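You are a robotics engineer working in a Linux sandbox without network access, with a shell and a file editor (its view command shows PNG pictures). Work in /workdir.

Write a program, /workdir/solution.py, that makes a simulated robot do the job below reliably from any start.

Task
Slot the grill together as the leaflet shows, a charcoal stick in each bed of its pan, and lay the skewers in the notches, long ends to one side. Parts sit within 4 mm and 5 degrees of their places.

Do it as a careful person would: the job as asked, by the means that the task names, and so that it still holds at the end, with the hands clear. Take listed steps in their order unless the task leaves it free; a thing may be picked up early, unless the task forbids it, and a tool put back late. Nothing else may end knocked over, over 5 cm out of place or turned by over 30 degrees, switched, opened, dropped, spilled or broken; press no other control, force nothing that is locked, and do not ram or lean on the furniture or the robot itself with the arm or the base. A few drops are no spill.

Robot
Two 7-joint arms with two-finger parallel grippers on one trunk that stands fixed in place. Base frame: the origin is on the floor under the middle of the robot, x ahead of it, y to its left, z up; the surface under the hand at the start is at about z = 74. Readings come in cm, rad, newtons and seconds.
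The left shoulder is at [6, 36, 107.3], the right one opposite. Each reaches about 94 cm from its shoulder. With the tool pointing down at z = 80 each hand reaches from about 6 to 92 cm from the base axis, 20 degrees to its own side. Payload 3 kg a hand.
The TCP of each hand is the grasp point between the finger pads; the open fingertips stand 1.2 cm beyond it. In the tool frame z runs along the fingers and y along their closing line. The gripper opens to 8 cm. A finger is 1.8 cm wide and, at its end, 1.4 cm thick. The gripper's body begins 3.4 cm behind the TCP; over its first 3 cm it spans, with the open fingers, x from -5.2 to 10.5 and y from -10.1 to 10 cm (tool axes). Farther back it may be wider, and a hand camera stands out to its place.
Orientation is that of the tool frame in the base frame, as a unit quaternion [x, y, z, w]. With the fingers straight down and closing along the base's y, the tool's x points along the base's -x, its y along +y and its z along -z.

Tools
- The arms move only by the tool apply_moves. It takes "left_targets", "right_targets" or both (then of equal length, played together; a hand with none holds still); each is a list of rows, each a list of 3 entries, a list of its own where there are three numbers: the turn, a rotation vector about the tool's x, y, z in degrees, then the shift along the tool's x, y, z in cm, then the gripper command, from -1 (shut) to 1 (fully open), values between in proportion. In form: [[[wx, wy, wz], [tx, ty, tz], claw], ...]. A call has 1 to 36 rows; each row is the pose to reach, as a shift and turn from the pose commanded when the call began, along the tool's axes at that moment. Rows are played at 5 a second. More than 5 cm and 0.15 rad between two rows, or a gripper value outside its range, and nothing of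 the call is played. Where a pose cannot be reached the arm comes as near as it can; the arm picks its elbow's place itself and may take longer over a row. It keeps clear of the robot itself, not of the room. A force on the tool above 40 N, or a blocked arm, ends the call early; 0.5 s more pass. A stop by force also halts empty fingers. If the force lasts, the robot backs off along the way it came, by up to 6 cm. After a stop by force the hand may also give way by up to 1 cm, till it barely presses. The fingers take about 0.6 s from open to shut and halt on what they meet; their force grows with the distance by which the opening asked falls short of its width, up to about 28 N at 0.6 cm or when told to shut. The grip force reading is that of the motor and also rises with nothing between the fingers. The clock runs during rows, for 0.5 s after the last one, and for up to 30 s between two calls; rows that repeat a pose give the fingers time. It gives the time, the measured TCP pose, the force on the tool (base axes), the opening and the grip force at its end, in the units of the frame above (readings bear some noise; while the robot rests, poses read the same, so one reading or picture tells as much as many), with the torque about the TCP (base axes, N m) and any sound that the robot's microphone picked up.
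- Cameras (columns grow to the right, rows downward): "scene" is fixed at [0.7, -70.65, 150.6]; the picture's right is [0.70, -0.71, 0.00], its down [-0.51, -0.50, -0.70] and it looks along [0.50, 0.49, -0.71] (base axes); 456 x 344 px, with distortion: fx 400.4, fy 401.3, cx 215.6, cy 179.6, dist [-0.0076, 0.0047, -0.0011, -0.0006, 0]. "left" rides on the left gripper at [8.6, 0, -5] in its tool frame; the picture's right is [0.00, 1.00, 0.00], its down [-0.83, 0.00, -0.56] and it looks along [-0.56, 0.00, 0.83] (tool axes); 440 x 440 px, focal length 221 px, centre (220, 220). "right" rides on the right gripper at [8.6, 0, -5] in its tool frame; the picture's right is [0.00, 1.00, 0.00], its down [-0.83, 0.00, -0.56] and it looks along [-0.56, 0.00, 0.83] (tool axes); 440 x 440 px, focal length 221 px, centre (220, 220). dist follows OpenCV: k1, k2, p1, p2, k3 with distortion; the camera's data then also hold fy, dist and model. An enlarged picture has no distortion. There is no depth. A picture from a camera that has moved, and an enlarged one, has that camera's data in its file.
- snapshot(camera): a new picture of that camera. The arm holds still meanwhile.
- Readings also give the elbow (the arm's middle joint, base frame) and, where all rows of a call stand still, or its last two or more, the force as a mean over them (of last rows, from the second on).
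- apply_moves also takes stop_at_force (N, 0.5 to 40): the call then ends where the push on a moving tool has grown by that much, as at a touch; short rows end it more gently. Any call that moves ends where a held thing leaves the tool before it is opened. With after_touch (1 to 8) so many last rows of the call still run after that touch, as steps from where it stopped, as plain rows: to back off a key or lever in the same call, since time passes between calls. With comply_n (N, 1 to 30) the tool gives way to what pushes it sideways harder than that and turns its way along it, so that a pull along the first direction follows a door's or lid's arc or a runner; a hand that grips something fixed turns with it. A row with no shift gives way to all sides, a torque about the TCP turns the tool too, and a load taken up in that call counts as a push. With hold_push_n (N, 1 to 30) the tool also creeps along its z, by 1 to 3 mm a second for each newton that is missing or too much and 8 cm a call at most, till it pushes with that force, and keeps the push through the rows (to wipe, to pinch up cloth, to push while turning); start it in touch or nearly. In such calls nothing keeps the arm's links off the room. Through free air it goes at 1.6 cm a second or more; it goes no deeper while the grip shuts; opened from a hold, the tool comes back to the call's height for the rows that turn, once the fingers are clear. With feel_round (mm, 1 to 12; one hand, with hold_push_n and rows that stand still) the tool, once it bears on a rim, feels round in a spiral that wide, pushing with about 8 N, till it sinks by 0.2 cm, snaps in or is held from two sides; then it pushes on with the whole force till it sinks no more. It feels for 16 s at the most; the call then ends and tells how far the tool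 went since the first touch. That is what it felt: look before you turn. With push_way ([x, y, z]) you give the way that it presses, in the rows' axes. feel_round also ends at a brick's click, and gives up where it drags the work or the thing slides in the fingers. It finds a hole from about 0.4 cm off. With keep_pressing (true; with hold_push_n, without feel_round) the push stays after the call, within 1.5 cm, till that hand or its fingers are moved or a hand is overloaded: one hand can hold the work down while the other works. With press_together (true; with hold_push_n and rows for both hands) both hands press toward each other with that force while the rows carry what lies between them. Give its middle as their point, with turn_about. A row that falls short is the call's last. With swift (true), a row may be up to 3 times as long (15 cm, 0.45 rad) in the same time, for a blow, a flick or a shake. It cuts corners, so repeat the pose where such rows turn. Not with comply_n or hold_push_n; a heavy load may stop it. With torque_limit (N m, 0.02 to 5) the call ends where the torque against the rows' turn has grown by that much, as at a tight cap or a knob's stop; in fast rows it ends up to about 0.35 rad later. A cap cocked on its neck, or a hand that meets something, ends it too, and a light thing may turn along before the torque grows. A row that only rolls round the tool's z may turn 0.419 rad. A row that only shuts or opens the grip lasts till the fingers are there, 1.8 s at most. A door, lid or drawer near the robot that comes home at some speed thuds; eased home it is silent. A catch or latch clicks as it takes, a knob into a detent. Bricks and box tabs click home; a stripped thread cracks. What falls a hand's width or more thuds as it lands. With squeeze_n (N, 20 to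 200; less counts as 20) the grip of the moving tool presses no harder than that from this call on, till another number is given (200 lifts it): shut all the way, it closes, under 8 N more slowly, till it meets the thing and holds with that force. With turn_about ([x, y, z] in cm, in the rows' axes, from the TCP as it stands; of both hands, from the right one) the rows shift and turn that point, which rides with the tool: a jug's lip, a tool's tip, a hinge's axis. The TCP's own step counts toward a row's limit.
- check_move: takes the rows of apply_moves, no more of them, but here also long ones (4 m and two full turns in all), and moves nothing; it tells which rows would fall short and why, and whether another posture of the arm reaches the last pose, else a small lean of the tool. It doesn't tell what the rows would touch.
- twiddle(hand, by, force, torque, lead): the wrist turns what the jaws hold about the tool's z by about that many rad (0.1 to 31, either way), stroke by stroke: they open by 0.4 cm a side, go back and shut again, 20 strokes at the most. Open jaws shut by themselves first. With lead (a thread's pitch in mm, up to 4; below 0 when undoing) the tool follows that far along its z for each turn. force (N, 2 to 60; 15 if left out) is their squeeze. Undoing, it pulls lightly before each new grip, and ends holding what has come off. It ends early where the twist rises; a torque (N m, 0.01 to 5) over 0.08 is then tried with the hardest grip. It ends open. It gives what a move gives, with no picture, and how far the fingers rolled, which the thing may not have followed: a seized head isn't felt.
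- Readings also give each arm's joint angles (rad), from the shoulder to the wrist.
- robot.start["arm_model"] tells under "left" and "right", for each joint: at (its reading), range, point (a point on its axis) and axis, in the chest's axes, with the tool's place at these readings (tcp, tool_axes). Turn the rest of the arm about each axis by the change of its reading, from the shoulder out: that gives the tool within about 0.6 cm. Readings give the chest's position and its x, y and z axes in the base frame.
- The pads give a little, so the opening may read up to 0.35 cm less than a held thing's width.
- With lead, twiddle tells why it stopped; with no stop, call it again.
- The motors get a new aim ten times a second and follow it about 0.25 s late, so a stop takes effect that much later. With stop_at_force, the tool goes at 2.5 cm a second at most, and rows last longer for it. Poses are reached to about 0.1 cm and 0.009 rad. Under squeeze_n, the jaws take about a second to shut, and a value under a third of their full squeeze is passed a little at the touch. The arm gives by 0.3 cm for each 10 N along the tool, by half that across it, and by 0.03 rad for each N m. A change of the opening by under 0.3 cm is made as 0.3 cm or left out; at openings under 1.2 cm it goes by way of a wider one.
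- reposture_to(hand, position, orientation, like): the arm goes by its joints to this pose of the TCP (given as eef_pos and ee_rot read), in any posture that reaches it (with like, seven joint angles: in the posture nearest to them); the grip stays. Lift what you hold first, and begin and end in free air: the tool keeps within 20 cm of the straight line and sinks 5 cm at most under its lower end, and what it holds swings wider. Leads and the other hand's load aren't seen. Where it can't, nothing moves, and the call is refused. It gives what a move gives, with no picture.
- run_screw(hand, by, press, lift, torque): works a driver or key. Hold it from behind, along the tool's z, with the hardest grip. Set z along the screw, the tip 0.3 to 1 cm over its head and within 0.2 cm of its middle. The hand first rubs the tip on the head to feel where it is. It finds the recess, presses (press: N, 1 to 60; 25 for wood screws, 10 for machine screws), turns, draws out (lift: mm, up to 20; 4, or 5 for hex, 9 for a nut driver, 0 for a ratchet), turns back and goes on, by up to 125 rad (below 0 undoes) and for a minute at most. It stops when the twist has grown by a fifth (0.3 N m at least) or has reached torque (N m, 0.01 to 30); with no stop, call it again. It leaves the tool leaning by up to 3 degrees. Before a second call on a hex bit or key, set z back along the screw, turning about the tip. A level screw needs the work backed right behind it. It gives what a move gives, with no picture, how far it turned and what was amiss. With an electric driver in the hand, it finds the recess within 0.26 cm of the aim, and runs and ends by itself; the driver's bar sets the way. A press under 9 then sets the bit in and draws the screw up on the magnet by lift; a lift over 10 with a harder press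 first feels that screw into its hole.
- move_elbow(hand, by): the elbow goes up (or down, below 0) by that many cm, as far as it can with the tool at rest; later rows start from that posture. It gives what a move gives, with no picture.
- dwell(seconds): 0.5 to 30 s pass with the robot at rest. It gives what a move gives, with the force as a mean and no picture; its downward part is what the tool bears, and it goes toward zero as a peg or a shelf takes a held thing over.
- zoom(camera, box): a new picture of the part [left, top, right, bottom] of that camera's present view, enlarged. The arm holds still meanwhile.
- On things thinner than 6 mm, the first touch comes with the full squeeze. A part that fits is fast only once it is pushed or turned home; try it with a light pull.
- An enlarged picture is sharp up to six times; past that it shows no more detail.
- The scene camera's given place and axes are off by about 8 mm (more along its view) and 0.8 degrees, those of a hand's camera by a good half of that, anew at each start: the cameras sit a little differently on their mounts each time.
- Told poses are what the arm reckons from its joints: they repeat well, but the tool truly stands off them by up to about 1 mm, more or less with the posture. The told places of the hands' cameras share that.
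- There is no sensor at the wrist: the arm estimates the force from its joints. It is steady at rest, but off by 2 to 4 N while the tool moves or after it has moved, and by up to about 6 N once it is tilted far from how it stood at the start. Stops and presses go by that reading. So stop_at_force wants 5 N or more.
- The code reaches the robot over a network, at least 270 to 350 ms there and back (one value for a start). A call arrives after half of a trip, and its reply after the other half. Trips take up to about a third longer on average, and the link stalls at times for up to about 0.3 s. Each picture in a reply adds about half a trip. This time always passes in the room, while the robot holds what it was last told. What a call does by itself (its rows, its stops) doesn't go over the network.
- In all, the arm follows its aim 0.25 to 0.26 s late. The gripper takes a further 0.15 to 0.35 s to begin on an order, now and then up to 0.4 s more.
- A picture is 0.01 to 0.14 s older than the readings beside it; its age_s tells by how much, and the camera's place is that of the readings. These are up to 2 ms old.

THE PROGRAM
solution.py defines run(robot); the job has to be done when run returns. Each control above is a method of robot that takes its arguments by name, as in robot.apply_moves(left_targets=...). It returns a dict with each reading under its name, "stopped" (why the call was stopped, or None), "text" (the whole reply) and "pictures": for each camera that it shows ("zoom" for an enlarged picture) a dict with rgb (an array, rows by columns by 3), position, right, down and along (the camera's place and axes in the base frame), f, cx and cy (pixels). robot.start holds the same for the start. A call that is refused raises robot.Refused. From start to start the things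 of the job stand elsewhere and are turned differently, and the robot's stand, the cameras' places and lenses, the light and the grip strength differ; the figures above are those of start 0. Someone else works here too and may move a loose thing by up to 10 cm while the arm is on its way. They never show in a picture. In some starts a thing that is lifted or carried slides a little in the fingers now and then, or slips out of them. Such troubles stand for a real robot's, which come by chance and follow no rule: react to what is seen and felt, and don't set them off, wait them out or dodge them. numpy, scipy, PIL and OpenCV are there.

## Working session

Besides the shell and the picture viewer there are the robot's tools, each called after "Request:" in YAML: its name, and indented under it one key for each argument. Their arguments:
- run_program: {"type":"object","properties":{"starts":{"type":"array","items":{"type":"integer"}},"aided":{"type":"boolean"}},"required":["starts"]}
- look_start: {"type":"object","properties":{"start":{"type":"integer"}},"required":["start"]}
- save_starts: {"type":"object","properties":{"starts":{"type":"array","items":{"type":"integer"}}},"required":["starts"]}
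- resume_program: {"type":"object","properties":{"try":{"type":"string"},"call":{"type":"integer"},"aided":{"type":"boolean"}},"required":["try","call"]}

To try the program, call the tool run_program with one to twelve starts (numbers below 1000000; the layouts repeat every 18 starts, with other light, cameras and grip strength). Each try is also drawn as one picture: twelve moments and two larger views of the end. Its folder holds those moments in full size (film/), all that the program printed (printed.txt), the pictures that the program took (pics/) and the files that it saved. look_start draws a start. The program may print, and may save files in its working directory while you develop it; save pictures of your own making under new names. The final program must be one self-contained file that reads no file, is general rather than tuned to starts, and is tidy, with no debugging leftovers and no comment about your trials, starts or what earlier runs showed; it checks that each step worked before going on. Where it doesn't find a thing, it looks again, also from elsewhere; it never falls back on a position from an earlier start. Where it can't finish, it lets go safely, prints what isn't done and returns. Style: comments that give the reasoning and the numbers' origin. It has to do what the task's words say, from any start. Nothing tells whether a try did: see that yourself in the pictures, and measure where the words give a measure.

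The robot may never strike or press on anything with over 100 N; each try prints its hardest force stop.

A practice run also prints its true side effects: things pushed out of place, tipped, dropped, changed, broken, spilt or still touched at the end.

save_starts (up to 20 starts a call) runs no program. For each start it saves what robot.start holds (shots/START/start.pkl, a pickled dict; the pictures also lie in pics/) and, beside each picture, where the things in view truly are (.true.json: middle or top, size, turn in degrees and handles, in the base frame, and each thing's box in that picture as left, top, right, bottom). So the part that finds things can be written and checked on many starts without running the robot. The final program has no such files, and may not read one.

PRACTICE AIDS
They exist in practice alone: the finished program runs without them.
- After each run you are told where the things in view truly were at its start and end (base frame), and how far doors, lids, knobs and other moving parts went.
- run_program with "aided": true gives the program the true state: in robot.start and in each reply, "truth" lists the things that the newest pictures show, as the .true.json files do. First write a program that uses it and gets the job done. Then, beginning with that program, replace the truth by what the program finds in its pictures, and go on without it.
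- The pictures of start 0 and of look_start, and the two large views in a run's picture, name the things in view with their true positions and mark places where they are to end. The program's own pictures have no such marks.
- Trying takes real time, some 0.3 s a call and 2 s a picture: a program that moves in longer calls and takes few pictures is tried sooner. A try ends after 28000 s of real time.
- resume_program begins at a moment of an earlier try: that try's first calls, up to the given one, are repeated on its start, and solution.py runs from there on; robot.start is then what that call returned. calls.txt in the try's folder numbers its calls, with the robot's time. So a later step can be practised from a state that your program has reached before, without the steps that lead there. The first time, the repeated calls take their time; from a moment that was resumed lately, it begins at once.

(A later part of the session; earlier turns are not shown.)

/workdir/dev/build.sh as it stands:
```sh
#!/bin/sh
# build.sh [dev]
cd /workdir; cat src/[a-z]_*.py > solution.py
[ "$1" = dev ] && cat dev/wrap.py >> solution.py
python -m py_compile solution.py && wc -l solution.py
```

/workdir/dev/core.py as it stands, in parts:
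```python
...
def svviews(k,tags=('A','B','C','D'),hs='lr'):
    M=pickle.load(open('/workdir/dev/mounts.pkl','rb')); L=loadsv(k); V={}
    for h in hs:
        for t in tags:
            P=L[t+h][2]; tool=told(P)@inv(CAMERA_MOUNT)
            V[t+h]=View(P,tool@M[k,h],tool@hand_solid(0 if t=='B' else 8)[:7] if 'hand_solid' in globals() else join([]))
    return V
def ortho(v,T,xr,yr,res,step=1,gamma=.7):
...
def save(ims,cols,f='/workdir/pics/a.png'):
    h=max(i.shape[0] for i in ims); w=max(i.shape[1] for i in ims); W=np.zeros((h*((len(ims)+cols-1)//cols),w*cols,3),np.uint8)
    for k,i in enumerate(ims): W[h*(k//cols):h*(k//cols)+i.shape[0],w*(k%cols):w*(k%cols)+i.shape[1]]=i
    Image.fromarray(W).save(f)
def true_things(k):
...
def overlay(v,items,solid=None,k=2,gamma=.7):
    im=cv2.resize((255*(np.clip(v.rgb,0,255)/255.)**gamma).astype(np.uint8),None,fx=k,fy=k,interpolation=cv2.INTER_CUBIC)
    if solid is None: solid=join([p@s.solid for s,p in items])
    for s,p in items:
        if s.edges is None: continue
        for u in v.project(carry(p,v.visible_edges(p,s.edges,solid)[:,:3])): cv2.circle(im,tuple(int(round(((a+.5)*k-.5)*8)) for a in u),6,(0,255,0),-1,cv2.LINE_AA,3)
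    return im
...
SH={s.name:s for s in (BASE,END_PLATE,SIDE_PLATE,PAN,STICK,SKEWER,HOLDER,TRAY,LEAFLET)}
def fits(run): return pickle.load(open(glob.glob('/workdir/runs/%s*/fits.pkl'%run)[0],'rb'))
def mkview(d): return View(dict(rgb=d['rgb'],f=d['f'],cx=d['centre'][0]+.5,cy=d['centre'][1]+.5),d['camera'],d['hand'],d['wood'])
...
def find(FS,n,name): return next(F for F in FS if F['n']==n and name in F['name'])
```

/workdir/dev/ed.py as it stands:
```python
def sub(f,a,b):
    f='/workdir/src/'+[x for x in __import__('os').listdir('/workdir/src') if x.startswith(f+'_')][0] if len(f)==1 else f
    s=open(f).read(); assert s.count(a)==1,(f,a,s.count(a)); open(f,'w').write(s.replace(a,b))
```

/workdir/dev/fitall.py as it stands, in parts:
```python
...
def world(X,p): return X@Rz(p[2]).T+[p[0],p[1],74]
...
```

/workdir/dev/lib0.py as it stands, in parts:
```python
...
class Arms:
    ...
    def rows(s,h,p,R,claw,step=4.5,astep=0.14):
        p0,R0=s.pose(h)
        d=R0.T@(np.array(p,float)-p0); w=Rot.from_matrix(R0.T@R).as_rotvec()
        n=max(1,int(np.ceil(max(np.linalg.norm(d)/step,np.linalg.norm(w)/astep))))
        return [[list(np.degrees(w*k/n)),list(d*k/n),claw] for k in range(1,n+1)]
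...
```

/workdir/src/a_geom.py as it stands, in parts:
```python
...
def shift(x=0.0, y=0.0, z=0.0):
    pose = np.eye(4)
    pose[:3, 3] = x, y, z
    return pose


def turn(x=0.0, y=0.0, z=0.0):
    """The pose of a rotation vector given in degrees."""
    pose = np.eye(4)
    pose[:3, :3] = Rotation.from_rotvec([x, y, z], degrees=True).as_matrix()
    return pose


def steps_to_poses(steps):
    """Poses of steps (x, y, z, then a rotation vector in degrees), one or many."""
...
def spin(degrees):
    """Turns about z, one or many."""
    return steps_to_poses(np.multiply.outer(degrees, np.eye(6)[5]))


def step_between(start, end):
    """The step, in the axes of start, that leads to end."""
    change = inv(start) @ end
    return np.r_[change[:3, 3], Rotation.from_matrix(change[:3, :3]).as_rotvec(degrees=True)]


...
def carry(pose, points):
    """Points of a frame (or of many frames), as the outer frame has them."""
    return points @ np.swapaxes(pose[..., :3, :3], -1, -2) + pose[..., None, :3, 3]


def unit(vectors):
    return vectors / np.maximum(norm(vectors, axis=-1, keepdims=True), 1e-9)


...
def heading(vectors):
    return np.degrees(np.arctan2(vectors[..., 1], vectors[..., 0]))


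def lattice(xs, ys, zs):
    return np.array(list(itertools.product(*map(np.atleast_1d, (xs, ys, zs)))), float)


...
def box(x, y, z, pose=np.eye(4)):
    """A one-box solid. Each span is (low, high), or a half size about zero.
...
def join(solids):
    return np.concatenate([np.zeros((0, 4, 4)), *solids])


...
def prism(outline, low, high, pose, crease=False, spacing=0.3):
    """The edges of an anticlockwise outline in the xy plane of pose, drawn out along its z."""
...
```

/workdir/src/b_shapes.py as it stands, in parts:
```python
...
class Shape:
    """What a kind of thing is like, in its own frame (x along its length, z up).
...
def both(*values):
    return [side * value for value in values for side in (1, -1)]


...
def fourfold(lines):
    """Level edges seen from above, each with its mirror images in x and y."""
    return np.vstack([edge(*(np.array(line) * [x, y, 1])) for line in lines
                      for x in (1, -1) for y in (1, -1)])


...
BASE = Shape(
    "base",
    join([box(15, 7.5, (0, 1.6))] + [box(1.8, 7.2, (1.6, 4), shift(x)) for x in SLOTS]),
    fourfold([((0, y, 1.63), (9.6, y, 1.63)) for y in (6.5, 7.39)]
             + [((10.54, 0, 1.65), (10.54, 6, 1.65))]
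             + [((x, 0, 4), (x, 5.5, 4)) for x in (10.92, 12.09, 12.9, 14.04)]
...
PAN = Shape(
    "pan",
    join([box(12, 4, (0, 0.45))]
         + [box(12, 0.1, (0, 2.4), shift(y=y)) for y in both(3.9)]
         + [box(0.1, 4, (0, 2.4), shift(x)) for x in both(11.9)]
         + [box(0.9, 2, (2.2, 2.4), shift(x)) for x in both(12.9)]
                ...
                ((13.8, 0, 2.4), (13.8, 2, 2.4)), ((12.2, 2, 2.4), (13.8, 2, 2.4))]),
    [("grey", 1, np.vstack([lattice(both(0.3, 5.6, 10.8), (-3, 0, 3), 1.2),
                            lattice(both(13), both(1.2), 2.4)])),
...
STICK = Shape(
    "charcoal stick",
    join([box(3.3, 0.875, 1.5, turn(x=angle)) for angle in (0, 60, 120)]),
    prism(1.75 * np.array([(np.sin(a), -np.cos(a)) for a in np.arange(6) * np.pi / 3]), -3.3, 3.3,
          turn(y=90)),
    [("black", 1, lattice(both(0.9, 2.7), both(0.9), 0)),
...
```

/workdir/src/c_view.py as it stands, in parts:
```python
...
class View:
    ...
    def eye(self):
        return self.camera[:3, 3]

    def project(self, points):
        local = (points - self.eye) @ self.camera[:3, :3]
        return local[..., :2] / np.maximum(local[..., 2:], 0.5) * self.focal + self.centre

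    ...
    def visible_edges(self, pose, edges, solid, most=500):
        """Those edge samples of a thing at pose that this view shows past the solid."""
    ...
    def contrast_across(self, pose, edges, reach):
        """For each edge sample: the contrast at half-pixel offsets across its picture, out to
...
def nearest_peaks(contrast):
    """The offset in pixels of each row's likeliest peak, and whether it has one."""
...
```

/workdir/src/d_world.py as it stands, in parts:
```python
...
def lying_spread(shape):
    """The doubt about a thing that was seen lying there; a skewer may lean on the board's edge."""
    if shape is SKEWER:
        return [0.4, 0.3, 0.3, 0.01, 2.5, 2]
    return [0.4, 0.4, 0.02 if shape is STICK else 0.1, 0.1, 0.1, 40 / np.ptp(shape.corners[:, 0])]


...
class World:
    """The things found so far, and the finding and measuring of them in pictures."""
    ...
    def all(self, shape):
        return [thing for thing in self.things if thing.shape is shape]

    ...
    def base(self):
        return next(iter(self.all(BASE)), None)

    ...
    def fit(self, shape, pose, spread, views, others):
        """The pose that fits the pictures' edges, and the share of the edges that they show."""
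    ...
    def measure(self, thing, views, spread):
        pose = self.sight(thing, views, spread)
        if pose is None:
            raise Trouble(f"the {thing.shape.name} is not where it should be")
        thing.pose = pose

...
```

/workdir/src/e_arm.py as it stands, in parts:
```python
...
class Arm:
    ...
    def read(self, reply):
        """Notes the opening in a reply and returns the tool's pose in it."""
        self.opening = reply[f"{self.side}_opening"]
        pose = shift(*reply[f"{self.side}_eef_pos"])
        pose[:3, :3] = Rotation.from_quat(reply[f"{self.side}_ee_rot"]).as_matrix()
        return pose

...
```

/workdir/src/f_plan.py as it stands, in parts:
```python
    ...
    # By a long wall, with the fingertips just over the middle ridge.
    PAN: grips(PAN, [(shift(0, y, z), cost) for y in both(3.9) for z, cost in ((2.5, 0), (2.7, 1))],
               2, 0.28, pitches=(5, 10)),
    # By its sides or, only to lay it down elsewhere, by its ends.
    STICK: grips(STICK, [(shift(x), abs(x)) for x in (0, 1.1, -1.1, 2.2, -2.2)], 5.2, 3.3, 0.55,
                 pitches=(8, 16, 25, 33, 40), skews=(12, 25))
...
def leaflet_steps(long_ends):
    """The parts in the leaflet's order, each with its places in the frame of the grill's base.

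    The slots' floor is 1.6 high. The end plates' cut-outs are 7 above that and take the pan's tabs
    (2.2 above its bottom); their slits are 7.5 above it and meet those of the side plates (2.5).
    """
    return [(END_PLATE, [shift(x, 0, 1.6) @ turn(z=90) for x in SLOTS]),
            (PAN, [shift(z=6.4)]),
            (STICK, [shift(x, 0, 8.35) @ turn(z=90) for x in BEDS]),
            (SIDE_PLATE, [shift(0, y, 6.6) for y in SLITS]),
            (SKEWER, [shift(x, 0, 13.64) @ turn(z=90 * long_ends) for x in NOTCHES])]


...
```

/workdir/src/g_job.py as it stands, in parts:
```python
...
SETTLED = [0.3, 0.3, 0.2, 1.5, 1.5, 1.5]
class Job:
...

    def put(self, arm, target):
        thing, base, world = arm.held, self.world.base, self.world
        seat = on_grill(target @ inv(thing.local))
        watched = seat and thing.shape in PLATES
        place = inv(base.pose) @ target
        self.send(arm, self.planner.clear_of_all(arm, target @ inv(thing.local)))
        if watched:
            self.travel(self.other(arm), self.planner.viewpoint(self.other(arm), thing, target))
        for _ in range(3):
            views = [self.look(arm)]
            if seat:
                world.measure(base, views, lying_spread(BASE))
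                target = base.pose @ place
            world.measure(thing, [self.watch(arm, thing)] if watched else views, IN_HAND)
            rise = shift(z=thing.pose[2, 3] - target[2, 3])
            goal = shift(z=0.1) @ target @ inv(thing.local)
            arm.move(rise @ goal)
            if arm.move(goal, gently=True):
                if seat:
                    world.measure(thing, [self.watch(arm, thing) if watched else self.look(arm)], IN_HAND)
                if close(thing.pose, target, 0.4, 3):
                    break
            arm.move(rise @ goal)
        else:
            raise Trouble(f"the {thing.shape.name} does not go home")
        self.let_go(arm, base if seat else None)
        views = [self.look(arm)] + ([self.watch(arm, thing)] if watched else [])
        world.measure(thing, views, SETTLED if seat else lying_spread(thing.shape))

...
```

View /workdir/pics/a.png

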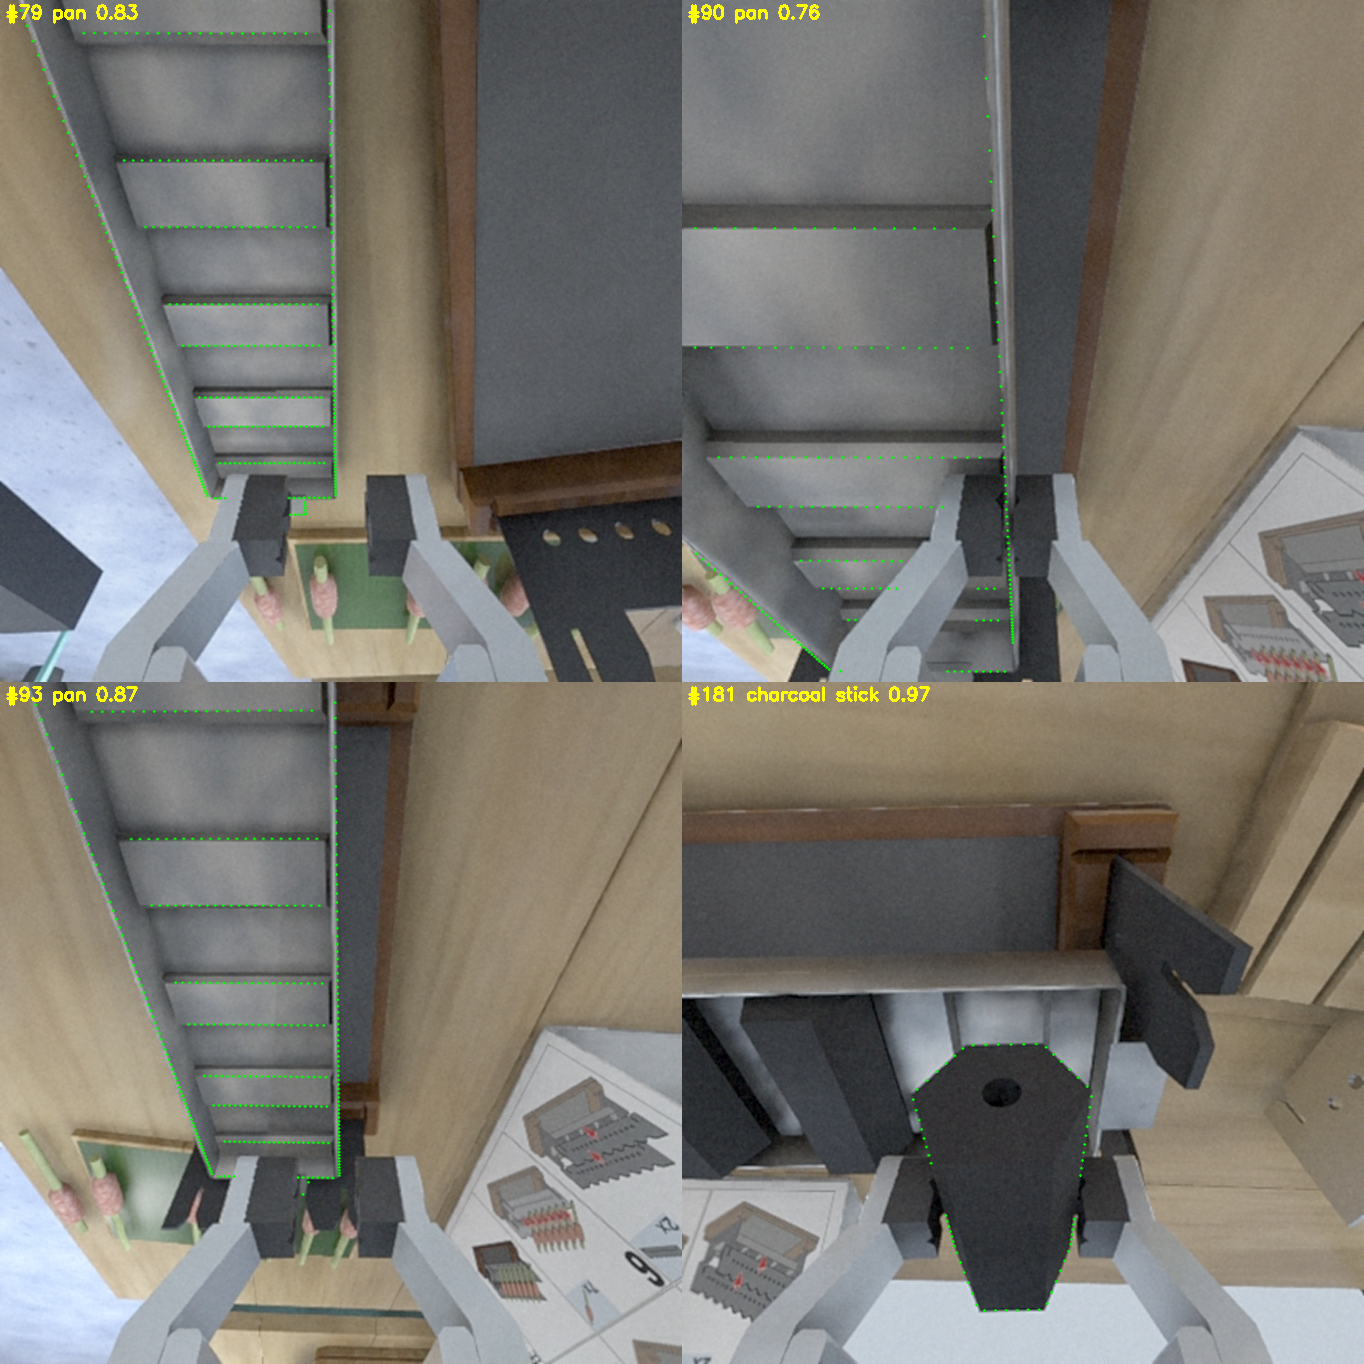

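```bash
cd /workdir && python - <<'E'
exec(open('/workdir/dev/core.py').read())
FS=fits('011')
def pan_of(F): return next(p for n,p in F['things'] if n=='pan')
ims=[]
F=find(FS,90,'pan'); v=mkview(F['views'][0]); ims.append(ortho(v,F['pose']@shift(z=2.4),(-1,9),(-5,5),0.022,.5))
F=find(FS,93,'pan'); v=mkview(F['views'][0]); ims.append(ortho(v,F['pose']@shift(z=2.4),(-5,5),(-5,5),0.022,.5))
F=find(FS,79,'pan'); v=mkview(F['views'][0]); ims.append(ortho(v,F['pose']@shift(z=1.15),(-5,5),(-5,5),0.022,.5))
for n in (119,181):
  F=find(FS,n,'stick'); v=mkview(F['views'][0]); p=pan_of(F); x=(inv(p)@F['pose'])[0,3]; ims.append(ortho(v,p@shift(z=2.4),(4.5,14.5) if x>0 else (-14.5,-4.5),(-5,5),0.022,.5))
F=find(FS,122,'stick'); v=mkview(F['views'][0]); p=pan_of(F); x=(inv(p)@F['pose'])[0,3]; ims.append(ortho(v,p@shift(z=2.4),(4.5,14.5) if x>0 else (-14.5,-4.5),(-5,5),0.022,.5))
save(ims,3)
for F in FS:
  if F['n'] in (107,125,187): print([ (t['centre'],t['yaw'],t['tilt']) for t in F['truth'] if 'pan' in t['name'] or 'plate' in t['name']])
E
```

```text
[([64.1, 3.4, 80.6], -84.0, 0), ([59.6, 22.7, 78.6], -4.0, 0), ([66.5, -21.4, 80.6], -85.0, 0), ([59.3, 18.8, 78.6], -4.0, 0), ([65.4, -8.9, 81.7], 96.0, 0)]
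[([64.1, 3.5, 80.6], -84.0, 1), ([59.6, 22.7, 78.6], -4.0, 0), ([66.5, -21.4, 80.6], -84.0, 0), ([59.3, 18.8, 78.6], -4.0, 0), ([65.4, -9.2, 81.7], 96.0, 0)]
```

View /workdir/pics/a.png

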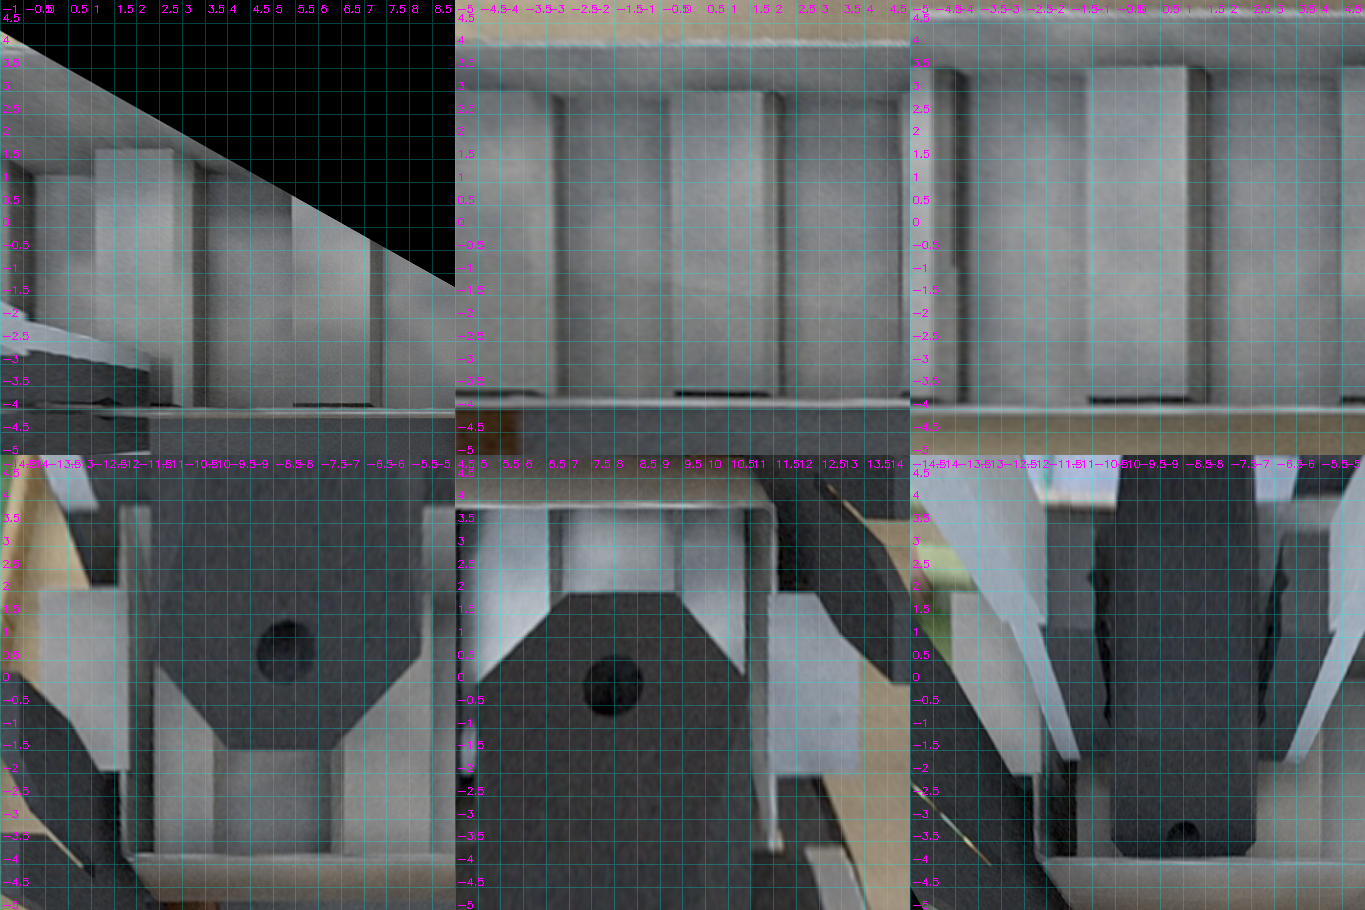

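```bash
cd /workdir && cat dev/chk.py | head -20; python - <<'E'
exec(open('/workdir/dev/core.py').read())
W=World(); E={'l':[],'r':[]}
for k in range(18):
    V=svviews(k,'ABC'); T=true_things(k); sol=join([p@s.solid for s,p in T])
    s,p=next(t for t in T if t[0] is BASE)
    for h in 'lr':
        q,sup=W.fit(s,p,[.4,.4,.4,.1,.1,1],[V[t+h] for t in 'ABC'],join([pp@ss.solid for ss,pp in T if ss is not BASE]))
        E[h].append(np.r_[q[:3,3]-p[:3,3],sup])
for h in 'lr':
    e=np.array(E[h]); print(h,e.mean(0),e.std(0)); print(e[:,2])
E
```

```text
exec(open('/workdir/dev/core.py').read())
ims=[]
for k in range(18):
    s=pickle.load(open(f'shots/{k}/start.pkl','rb'))
    for h in ('left','right'):
        T=shift(*s[h+'_eef_pos']); T[:3,:3]=Rotation.from_quat(s[h+'_ee_rot']).as_matrix()
        P=s['pictures'][h]
        if k<3 or abs(step_between(T@CAMERA_MOUNT,told(P))).max()>.2 or 'dist' in P: print(k,h,step_between(T@CAMERA_MOUNT,told(P)),P['f'],P['cx'],P['cy'],P['rgb'].shape,[x for x in P if x not in('rgb',)], P['right'])
    ims.append(cv2.resize(s['pictures']['scene']['rgb'],(280,211),interpolation=cv2.INTER_AREA))
save(ims,5)
l [ 0.01  0.01 -0.11  0.95] [0.07 0.08 0.07 0.03]
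[ 0.08 -0.13 -0.04 -0.08 -0.13 -0.08 -0.14 -0.12 -0.08 -0.2  -0.09 -0.18 -0.12 -0.21 -0.2  -0.14 -0.01 -0.1 ]
r [ 0.   -0.01 -0.    0.94] [0.15 0.1  0.05 0.03]
[ 0.01 -0.04 -0.15 -0.02  0.01  0.06  0.05  0.05 -0.02 -0.1   0.07 -0.02  0.05  0.01 -0.02 -0.02  0.01 -0.03]
```

```bash
cd /workdir && cat dev/pan2.py; python - <<'E'
exec(open('/workdir/dev/core.py').read())
FS=fits('011')
def crop(n,name,x0,y0,w,h,k):
    v=mkview(find(FS,n,name)['views'][0]); return cv2.resize((255*(v.rgb[y0:y0+h,x0:x0+w]/255)**.7).astype(np.uint8),None,fx=k,fy=k,interpolation=cv2.INTER_CUBIC)
save([crop(90,'pan',160,100,76,76,6),crop(93,'pan',170,80,76,76,6),crop(79,'pan',40,80,76,76,6),crop(181,'stick',230,165,76,76,6),crop(125,'stick',100,100,152,152,3),crop(143,'stick',0,60,228,228,2)],3)
E
```

```text
exec(open('/workdir/dev/core.py').read())
V=pickle.load(open('/workdir/dev/panviews.pkl','rb'))
names='a b h tx tw tz t0 r0 r1 r2 r3 rz ry'.split()
p=np.array([12,4,2.4,13.8,2,2.4,11.85,1.15,4.65,6.9,10.3,1.15,3.7])
def lines(p):
    a,b,h,tx,tw,tz,t0,r0,r1,r2,r3,rz,ry=p
    return [((0,b,h),(11.7,b,h)),((a,2.2,h),(a,3.7,h)),((tx,0,tz),(tx,1.9,tz)),((12.2,tw,tz),(13.7,tw,tz)),((t0,0,tz),(t0,1.9,tz))]+[((x,0,rz),(x,3.3,rz)) for x in (r0,r1,r2,r3)]
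pose=shift(40.6,-14.1,74)@turn(z=-96)
solid=PAN.solid
E0=fourfold(lines(p))
for it in range(12):
    A=[];y=[];W=[]
    for v in V:
        E=fourfold(lines(p)); E2=np.c_[E,np.arange(len(E))]
        placed=carry(pose,E[:,:3]); ok=v.frames(v.project(placed),5)&~hidden(placed,v.eye,pose@box(12,0.05,(0,2.3),shift(y=3.9)))&~hidden(placed,v.eye,pose@box(12,0.05,(0,2.3),shift(y=-3.9)))
        c,r=v.contrast_across(pose,E[ok],4); o,f=nearest_peaks(c)
        px=v.project(placed[ok]); al=unit(v.project(carry(pose,E[ok,:3]+.01*E[ok,3:6]))-px); ac=al[:,::-1]*[-1,1]
        J=np.array([((v.project(carry(pose,fourfold(lines(p+.001*e))[ok,:3]))-px)*ac).sum(1)/.001 for e in np.eye(len(p))]).T
        A.append(np.c_[r[:,[0,1,5]],J][f]); y.append(o[f])
    A=np.vstack(A); y=np.concatenate(y); s=np.zeros(A.shape[1])
    for _ in range(8):
        w=1/(.5+(y-A@s)**2); s=np.linalg.solve(A.T@(A*w[:,None])+np.eye(len(s))*1,A.T@(w*y))
    pose=pose@steps_to_poses([s[0],s[1],0,0,0,s[2]]); p+=s[3:]
print(dict(zip(names,p.round(2).tolist())),pose[:3,3],heading(pose[:3,0]),np.mean(abs(y)<1))
S=Shape('p',solid,fourfold(lines(p)))
save([overlay(V[i],[(S,pose)],solid=join([]),k=1.5) for i in (1,3,4,2)],2)
```

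View /workdir/pics/a.png

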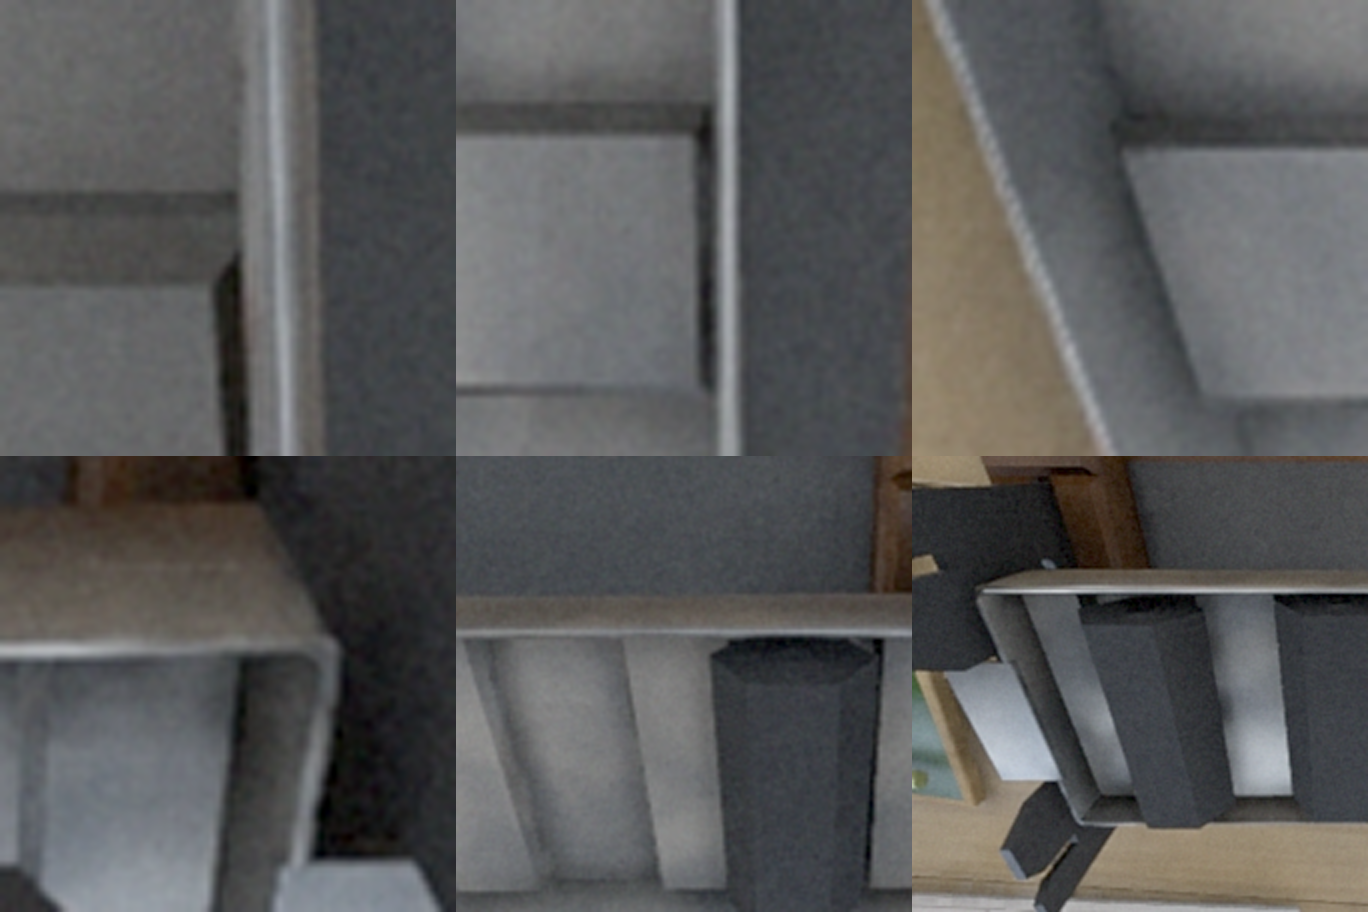

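```bash
cd /workdir && cat > dev/par.py <<'E'
exec(open('/workdir/dev/core.py').read())
def parfit(make,p,names,cases,prior=(.1,.1,.1,.15,.15,.5),pp=.2,its=8):
    """cases: [view, pose0, solid]; make(p)->edges (same count for all p)"""
    p=np.array(p,float); p0=p.copy(); n=len(p); poses=[c[1] for c in cases]; prior=np.array(prior)
    for it in range(its):
        E=make(p); dE=[make(p+.001*e) for e in np.eye(n)]; rows=[]; 
        for i,(v,q0,sol) in enumerate(cases):
            q=poses[i]; ids=v.visible_edges(q,np.c_[E,np.arange(len(E))],sol(q),2000)[:,-1].astype(int)
            if len(ids)<10: continue
            c,r=v.contrast_across(q,E[ids],4); o,f=nearest_peaks(c)
            px=v.project(carry(q,E[ids,:3])); ac=unit(v.project(carry(q,E[ids,:3]+.01*E[ids,3:6]))-px)[:,::-1]*[-1,1]
            A=np.zeros((len(ids),n+6*len(cases))); A[:,:n]=np.array([((v.project(carry(q,d[ids,:3]))-px)*ac).sum(1)/.001 for d in dE]).T; A[:,n+6*i:n+6*i+6]=r
            rows.append((A[f],o[f]))
        A=np.vstack([r[0] for r in rows]); y=np.concatenate([r[1] for r in rows]); s=np.zeros(A.shape[1])
        P=np.r_[np.broadcast_to(pp,n),np.tile(prior,len(cases))]**-2.; g=np.r_[p-p0,np.concatenate([step_between(c[1],q) for c,q in zip(cases,poses)])]
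        for _ in range(6):
            w=.2/(.5+(y-A@s)**2); s=np.linalg.solve(A.T@(A*w[:,None])+np.diag(P),A.T@(w*y)-P*g)
        p+=s[:n]; poses=[q@steps_to_poses(s[n+6*i:n+6*i+6]) for i,q in enumerate(poses)]
    print(dict(zip(names.split(),p.round(2).tolist())),'inl %.2f'%np.mean(abs(y-A@s)<1))
    return p,poses
E
python - <<'E'
exec(open('/workdir/dev/par.py').read())
FS=fits('011')
def make(p):
    bo,bi,h,ao,ai,tx,tw,tz,r0,r1,r2,r3,rz,ry,fz=p
    L=[((0,b,h),(11.4,b,h)) for b in (bo,bi)]+[((a,2.2,h),(a,3.4,h)) for a in (ao,ai)]+[((ai,0,h),(ai,2.1,h))]+[((tx,0,tz),(tx,1.8,tz)),((12.2,tw,tz),(13.7,tw,tz))]
    L+=[((x,0,z),(x,3.3,z)) for x in (r0,r1,r2,r3) for z in (rz,fz)]+[((a,ry,rz),(b,ry,rz)) for a,b in ((0,.9),(4.7,6.5),(10.3,11.2))]
    return fourfold(L)
cases=[]
for F in FS:
    if len(F['views'])==1 and F['n']>=79 and (F['name']=='pan' or 'stick' in F['name'] and F['pose'][2,3]>80):
        q=F['pose'] if F['name']=='pan' else next(p for n,p in F['things'] if n=='pan')
        t=next((t for t in F['truth'] if 'pan' in t['name']),None)
        if t is None: continue
        c=t['centre']; q=shift(c[0],c[1],c[2]-1.3)@spin(heading(q[:3,0]))
        o=join([p@SH[n].solid for n,p in F['things'] if n!='pan'])
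        v=mkview(F['views'][0]); q=World().fit(Shape('p',PAN.solid,make([4,3.8,2.35,12,11.8,13.8,2,2.4,1.12,4.48,6.72,10.08,1.15,3.65,.45])),q,[.15,.15,.1,.1,.1,.4],[v],o)[0]
        q=shift(*q[:3,3])@spin(heading(q[:3,0]))
        cases.append([v,q,(lambda q,o=o:join([o,q@PAN.solid])),F['n'],c])
p,poses=parfit(make,[4,3.8,2.35,12,11.8,13.8,2,2.4,1.12,4.48,6.72,10.08,1.15,3.65,.45],'bo bi h ao ai tx tw tz r0 r1 r2 r3 rz ry fz',[c[:3] for c in cases])
for c,q in zip(cases,poses): print(c[3],(q@shift(z=1.2))[:3,3]-c[4],step_between(c[1],q)[3:],'%.1f'%heading(q[:3,0]))
S=Shape('p',PAN.solid,make(p))
save([overlay(cases[i][0],[(S,poses[i])],cases[i][2](poses[i]),1.05) for i in (0,2,3,10,13,len(cases)-2)],3)
E
```

```text
{'bo': 3.99, 'bi': 3.84, 'h': 2.39, 'ao': 12.0, 'ai': 11.8, 'tx': 13.78, 'tw': 2.01, 'tz': 2.42, 'r0': 1.11, 'r1': 4.49, 'r2': 6.69, 'r3': 10.09, 'rz': 1.11, 'ry': 3.62, 'fz': 0.64} inl 0.82
79 [ 0.04  0.02 -0.09] [ 0.04 -0.15 -0.04] 83.5
87 [ 0.09  0.02 -0.07] [-0.09 -0.09 -0.13] 95.2
90 [ 0.06  0.02 -0.11] [ 0.09 -0.07 -0.05] 95.5
93 [ 0.04  0.01 -0.07] [ 0.03 -0.12 -0.05] 95.6
95 [ 0.02  0.   -0.07] [ 0.01 -0.11 -0.02] 95.6
101 [ 0.05  0.08 -0.11] [-0.19  0.14 -0.1 ] 95.2
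104 [ 0.08 -0.01 -0.03] [ 0.1  -0.01 -0.05] 95.4
107 [ 0.04  0.09 -0.07] [ 0.05 -0.12 -0.  ] 95.7
119 [ 0.05  0.07 -0.09] [ 0.   -0.   -0.06] 95.6
122 [ 0.06  0.09 -0.09] [ 0.02 -0.04  0.01] 95.6
125 [ 0.09 -0.02 -0.11] [-0.   -0.01  0.06] 95.7
137 [ 0.04 -0.05 -0.06] [ 0.05 -0.06 -0.04] 95.6
140 [ 0.03 -0.04 -0.07] [ 0.02 -0.01  0.15] 95.6
143 [ 0.05  0.03 -0.1 ] [ 0.04 -0.   -0.03] 95.7
155 [ 0.04  0.03 -0.08] [ 0.02  0.01 -0.09] 95.4
159 [ 0.04 -0.04 -0.07] [ 0.03 -0.01 -0.02] 95.6
162 [ 0.08 -0.01 -0.1 ] [ 0.08 -0.02  0.13] 95.7
165 [ 0.03 -0.03 -0.12] [ 0.07 -0.02  0.01] 95.5
177 [ 0.03  0.   -0.08] [0.03 0.04 0.09] 95.5
181 [ 0.02  0.01 -0.08] [0.05 0.04 0.07] 95.5
185 [ 0.07  0.01 -0.09] [0.05 0.04 0.05] 95.5
```

View /workdir/pics/a.png

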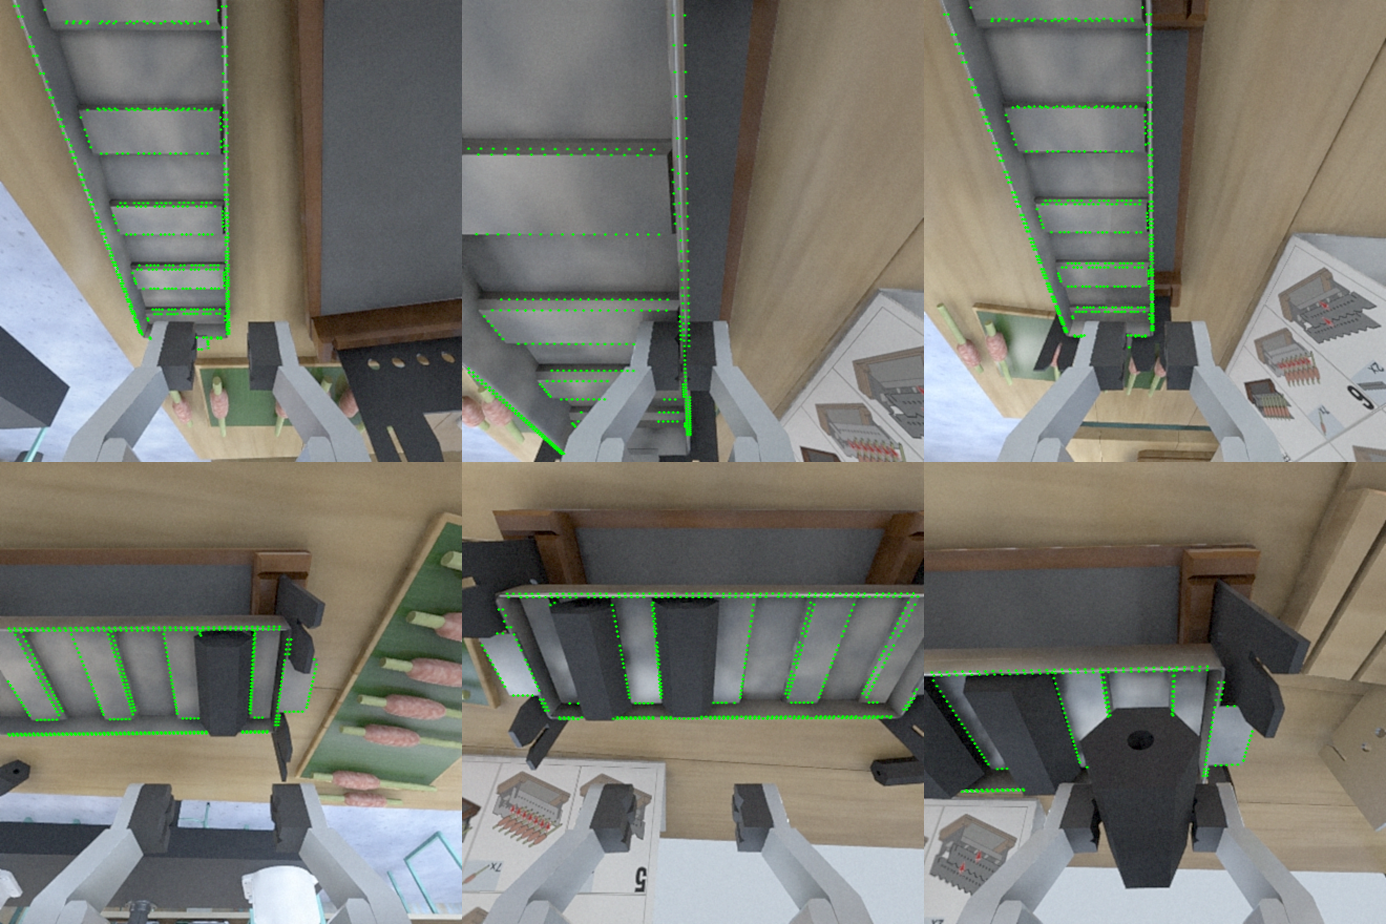

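```bash
cd /workdir && python - <<'E'
exec(open('/workdir/dev/par.py').read())
FS=fits('011')
def make(p):
    r,h,l=p
    o=np.array([(0,-r),(h,-r/2),(h,r/2),(0,r),(-h,r/2),(-h,-r/2)])
    E=prism(1.75*np.array([(np.sin(a),-np.cos(a)) for a in np.arange(6)*np.pi/3]),-3.3,3.3,turn(y=90))
    E[:,:3]*=[l/3.3,r/1.75,h/1.5155]; return E
cases=[]
for F in FS:
    if len(F['views'])==1 and 'stick' in F['name']:
        q=F['pose']; c=min((np.array(t['centre']) for t in F['truth'] if 'stick' in t['name']),key=lambda c:norm(c-q[:3,3]))
        q=shift(*(c+[.05,.02,-.08]))@spin(heading(q[:3,0]))
        cases.append([mkview(F['views'][0]),q,(lambda q,o=F['others']:join([o,q@STICK.solid])),F['n'],c])
p,poses=parfit(make,[1.75,1.5,3.3],'r h l',[c[:3] for c in cases],prior=(.05,.05,.05,.5,.5,1))
for c,q in zip(cases,poses): print(c[3],q[:3,3]-c[4]-[.05,.02,-.08],step_between(c[1],q)[3:],'%.1f'%heading(q[:3,0]))
E
```

```text
{'r': 1.72, 'h': 1.49, 'l': 3.29} inl 0.96
111 [ 0.02 -0.02 -0.01] [-0.01 -0.04 -0.2 ] 86.7
119 [-0.    0.06 -0.02] [ 0.08 -0.05 -0.03] 5.4
122 [0.   0.04 0.02] [-0.02  0.01 -0.01] 5.4
125 [-0.    0.01  0.  ] [-0.   -0.01 -0.21] 4.6
129 [-0.    0.01 -0.02] [-0.01 -0.05 -0.58] 131.4
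137 [ 0.02 -0.06  0.06] [ 0.01 -0.03 -0.  ] -174.9
140 [-0.01 -0.01  0.02] [0.04 0.09 0.  ] -174.6
143 [-0.02 -0.01  0.01] [ 0.   -0.01 -0.01] -174.3
147 [-0.05 -0.01 -0.03] [ 0.   -0.06 -0.  ] 134.9
155 [-0.   -0.04  0.02] [ 0.01  0.18 -0.12] -175.0
159 [ 0.02 -0.01 -0.04] [-0.03 -0.42 -0.06] -174.9
162 [ 0.   -0.01  0.01] [ 0.03  0.06 -0.01] -174.4
165 [-0.   -0.05  0.01] [ 0.04 -0.05  0.06] -174.2
169 [-0.04 -0.   -0.03] [ 0.04 -0.07  0.19] 103.3
177 [-0.01 -0.02 -0.03] [ 0.08 -0.33  0.07] -174.1
181 [-0.01 -0.04  0.01] [ 0.05  0.06 -0.05] -174.7
185 [ 0.01 -0.01  0.03] [ 0.07 -0.21 -0.03] -175.2
```

```bash
cd /workdir && python - <<'E'
exec(open('/workdir/dev/ed.py').read())
s=open('src/b_shapes.py').read()
a=s.index('    join([box(12, 4, (0, 0.45))]'); b=s.index('    [("grey", 1, np.vstack([lattice(both(0.3, 5.6, 10.8)')
s=s[:a]+'''    join([box(12, 4, (0, 0.4))]
         + [box(12, 0.15, (0, 2.4), shift(y=y)) for y in both(3.85)]
         + [box(0.15, 4, (0, 2.4), shift(x)) for x in both(11.85)]
         + [box(0.9, 2, (2.1, 2.4), shift(x)) for x in both(12.9)]
         + [box(1.1, 3.6, (0.4, 1.1), shift(x)) for x in (0, *both(5.6, 10.9))]),
    fourfold([((x, 0, 1.11), (x, 3.4, 1.11)) for x in (1.11, 4.49, 6.7, 10.09)]
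             + [((x, 3.62, 1.11), (x + length, 3.62, 1.11)) for x, length in ((0, 1), (4.6, 2), (10.2, 1))]
             + [((0, y, 2.39), (11.4, y, 2.39)) for y in (3.84, 3.99)]
             + [((11.8, 0, 2.39), (11.8, 3.4, 2.39)), ((12, 2.2, 2.39), (12, 3.4, 2.39)),
                ((13.79, 0, 2.41), (13.79, 2, 2.41)), ((12.2, 2, 2.41), (13.8, 2, 2.41))]),
'''+s[b:]
s=s.replace('''box(3.3, 0.875, 1.5, turn''','''box(3.3, 0.866, 1.5, turn''').replace('''prism(1.75 * np.array([(np.sin(a), -np.cos(a)) for a in np.arange(6) * np.pi / 3]), -3.3, 3.3,''','''prism(1.72 * np.array([(np.sin(a), -np.cos(a)) for a in np.arange(6) * np.pi / 3]), -3.29, 3.29,''')
open('src/b_shapes.py','w').write(s)
sub('f','(2.2 above its bottom)','(2.1 above its bottom)')
sub('f','shift(z=6.4)','shift(z=6.5)'); sub('f','shift(x, 0, 8.35)','shift(x, 0, 8.4)')
sub('f','5.2, 3.3, 0.55,','5.2, 3.3, 0.62,')
sub('f','for y in both(3.9) for z','for y in both(3.85) for z')
sub('g','''                world.measure(base, views, lying_spread(BASE))
                target = base.pose @ place
''','''                world.measure(base, views, lying_spread(BASE))
                target = base.pose @ (self.bed(place, views) if thing.shape is STICK else place)
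''')
sub('g','''    def put(self''','''    def bed(self, place, views):
        """A stick's place, shifted so that the fingers pass inside the pan's walls: the pan has
        3 mm of play along its length, and the outer beds leave a finger just 2 mm."""
        pan, = self.world.all(PAN)
        self.world.measure(pan, views, SETTLED)
        x, y = pan.local[:2, 3]
        return shift(np.clip(place[0, 3], x - 8.28, x + 8.28) - place[0, 3], y / 2) @ place

    def put(self''')
E
grep -n "stick" dev/tab.txt | awk -F'[][]' '{split($2,a,","); d=sqrt((a[1]-6)^2+((a[2]>0?a[2]:-a[2])-36)^2); if(d>76) print int(($0+0)/17), $2, $5, d}'; dev/build.sh dev
```

```text
0 76.9, 0.3, 75.5  138.0 0  79.3807
1 82.9, 39.3, 75.5  84.0 0  76.9708
1 86.3, 5.7, 75.5  -47.0 0  85.8265
2 82.3, 18.4, 75.5  13.0 0  78.3036
3 81.3, 19.0, 75.5  144.0 0  77.1951
6 83.2, 4.5, 75.5  -137.0 0  83.3792
6 89.2, 25.4, 75.5  -2.0 0  83.8725
7 81.5, 12.2, 75.5  66.0 0  79.1624
8 80.3, 17.5, 75.5  38.0 0  76.5685
9 85.4, 26.7, 75.5  38.0 0  79.9428
9 86.4, 43.7, 75.5  -148.0 0  80.7679
15 88.3, 47.8, 75.5  -2.0 0  83.1416
15 92.6, 18.0, 75.5  123.0 0  88.4509
15 93.6, 36.2, 75.5  133.0 0  87.6002
16 85.8, 3.5, 75.5  86.0 0  86.1643
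17 84.6, 16.8, 75.5  55.0 0  80.9111
1530 solution.py
```

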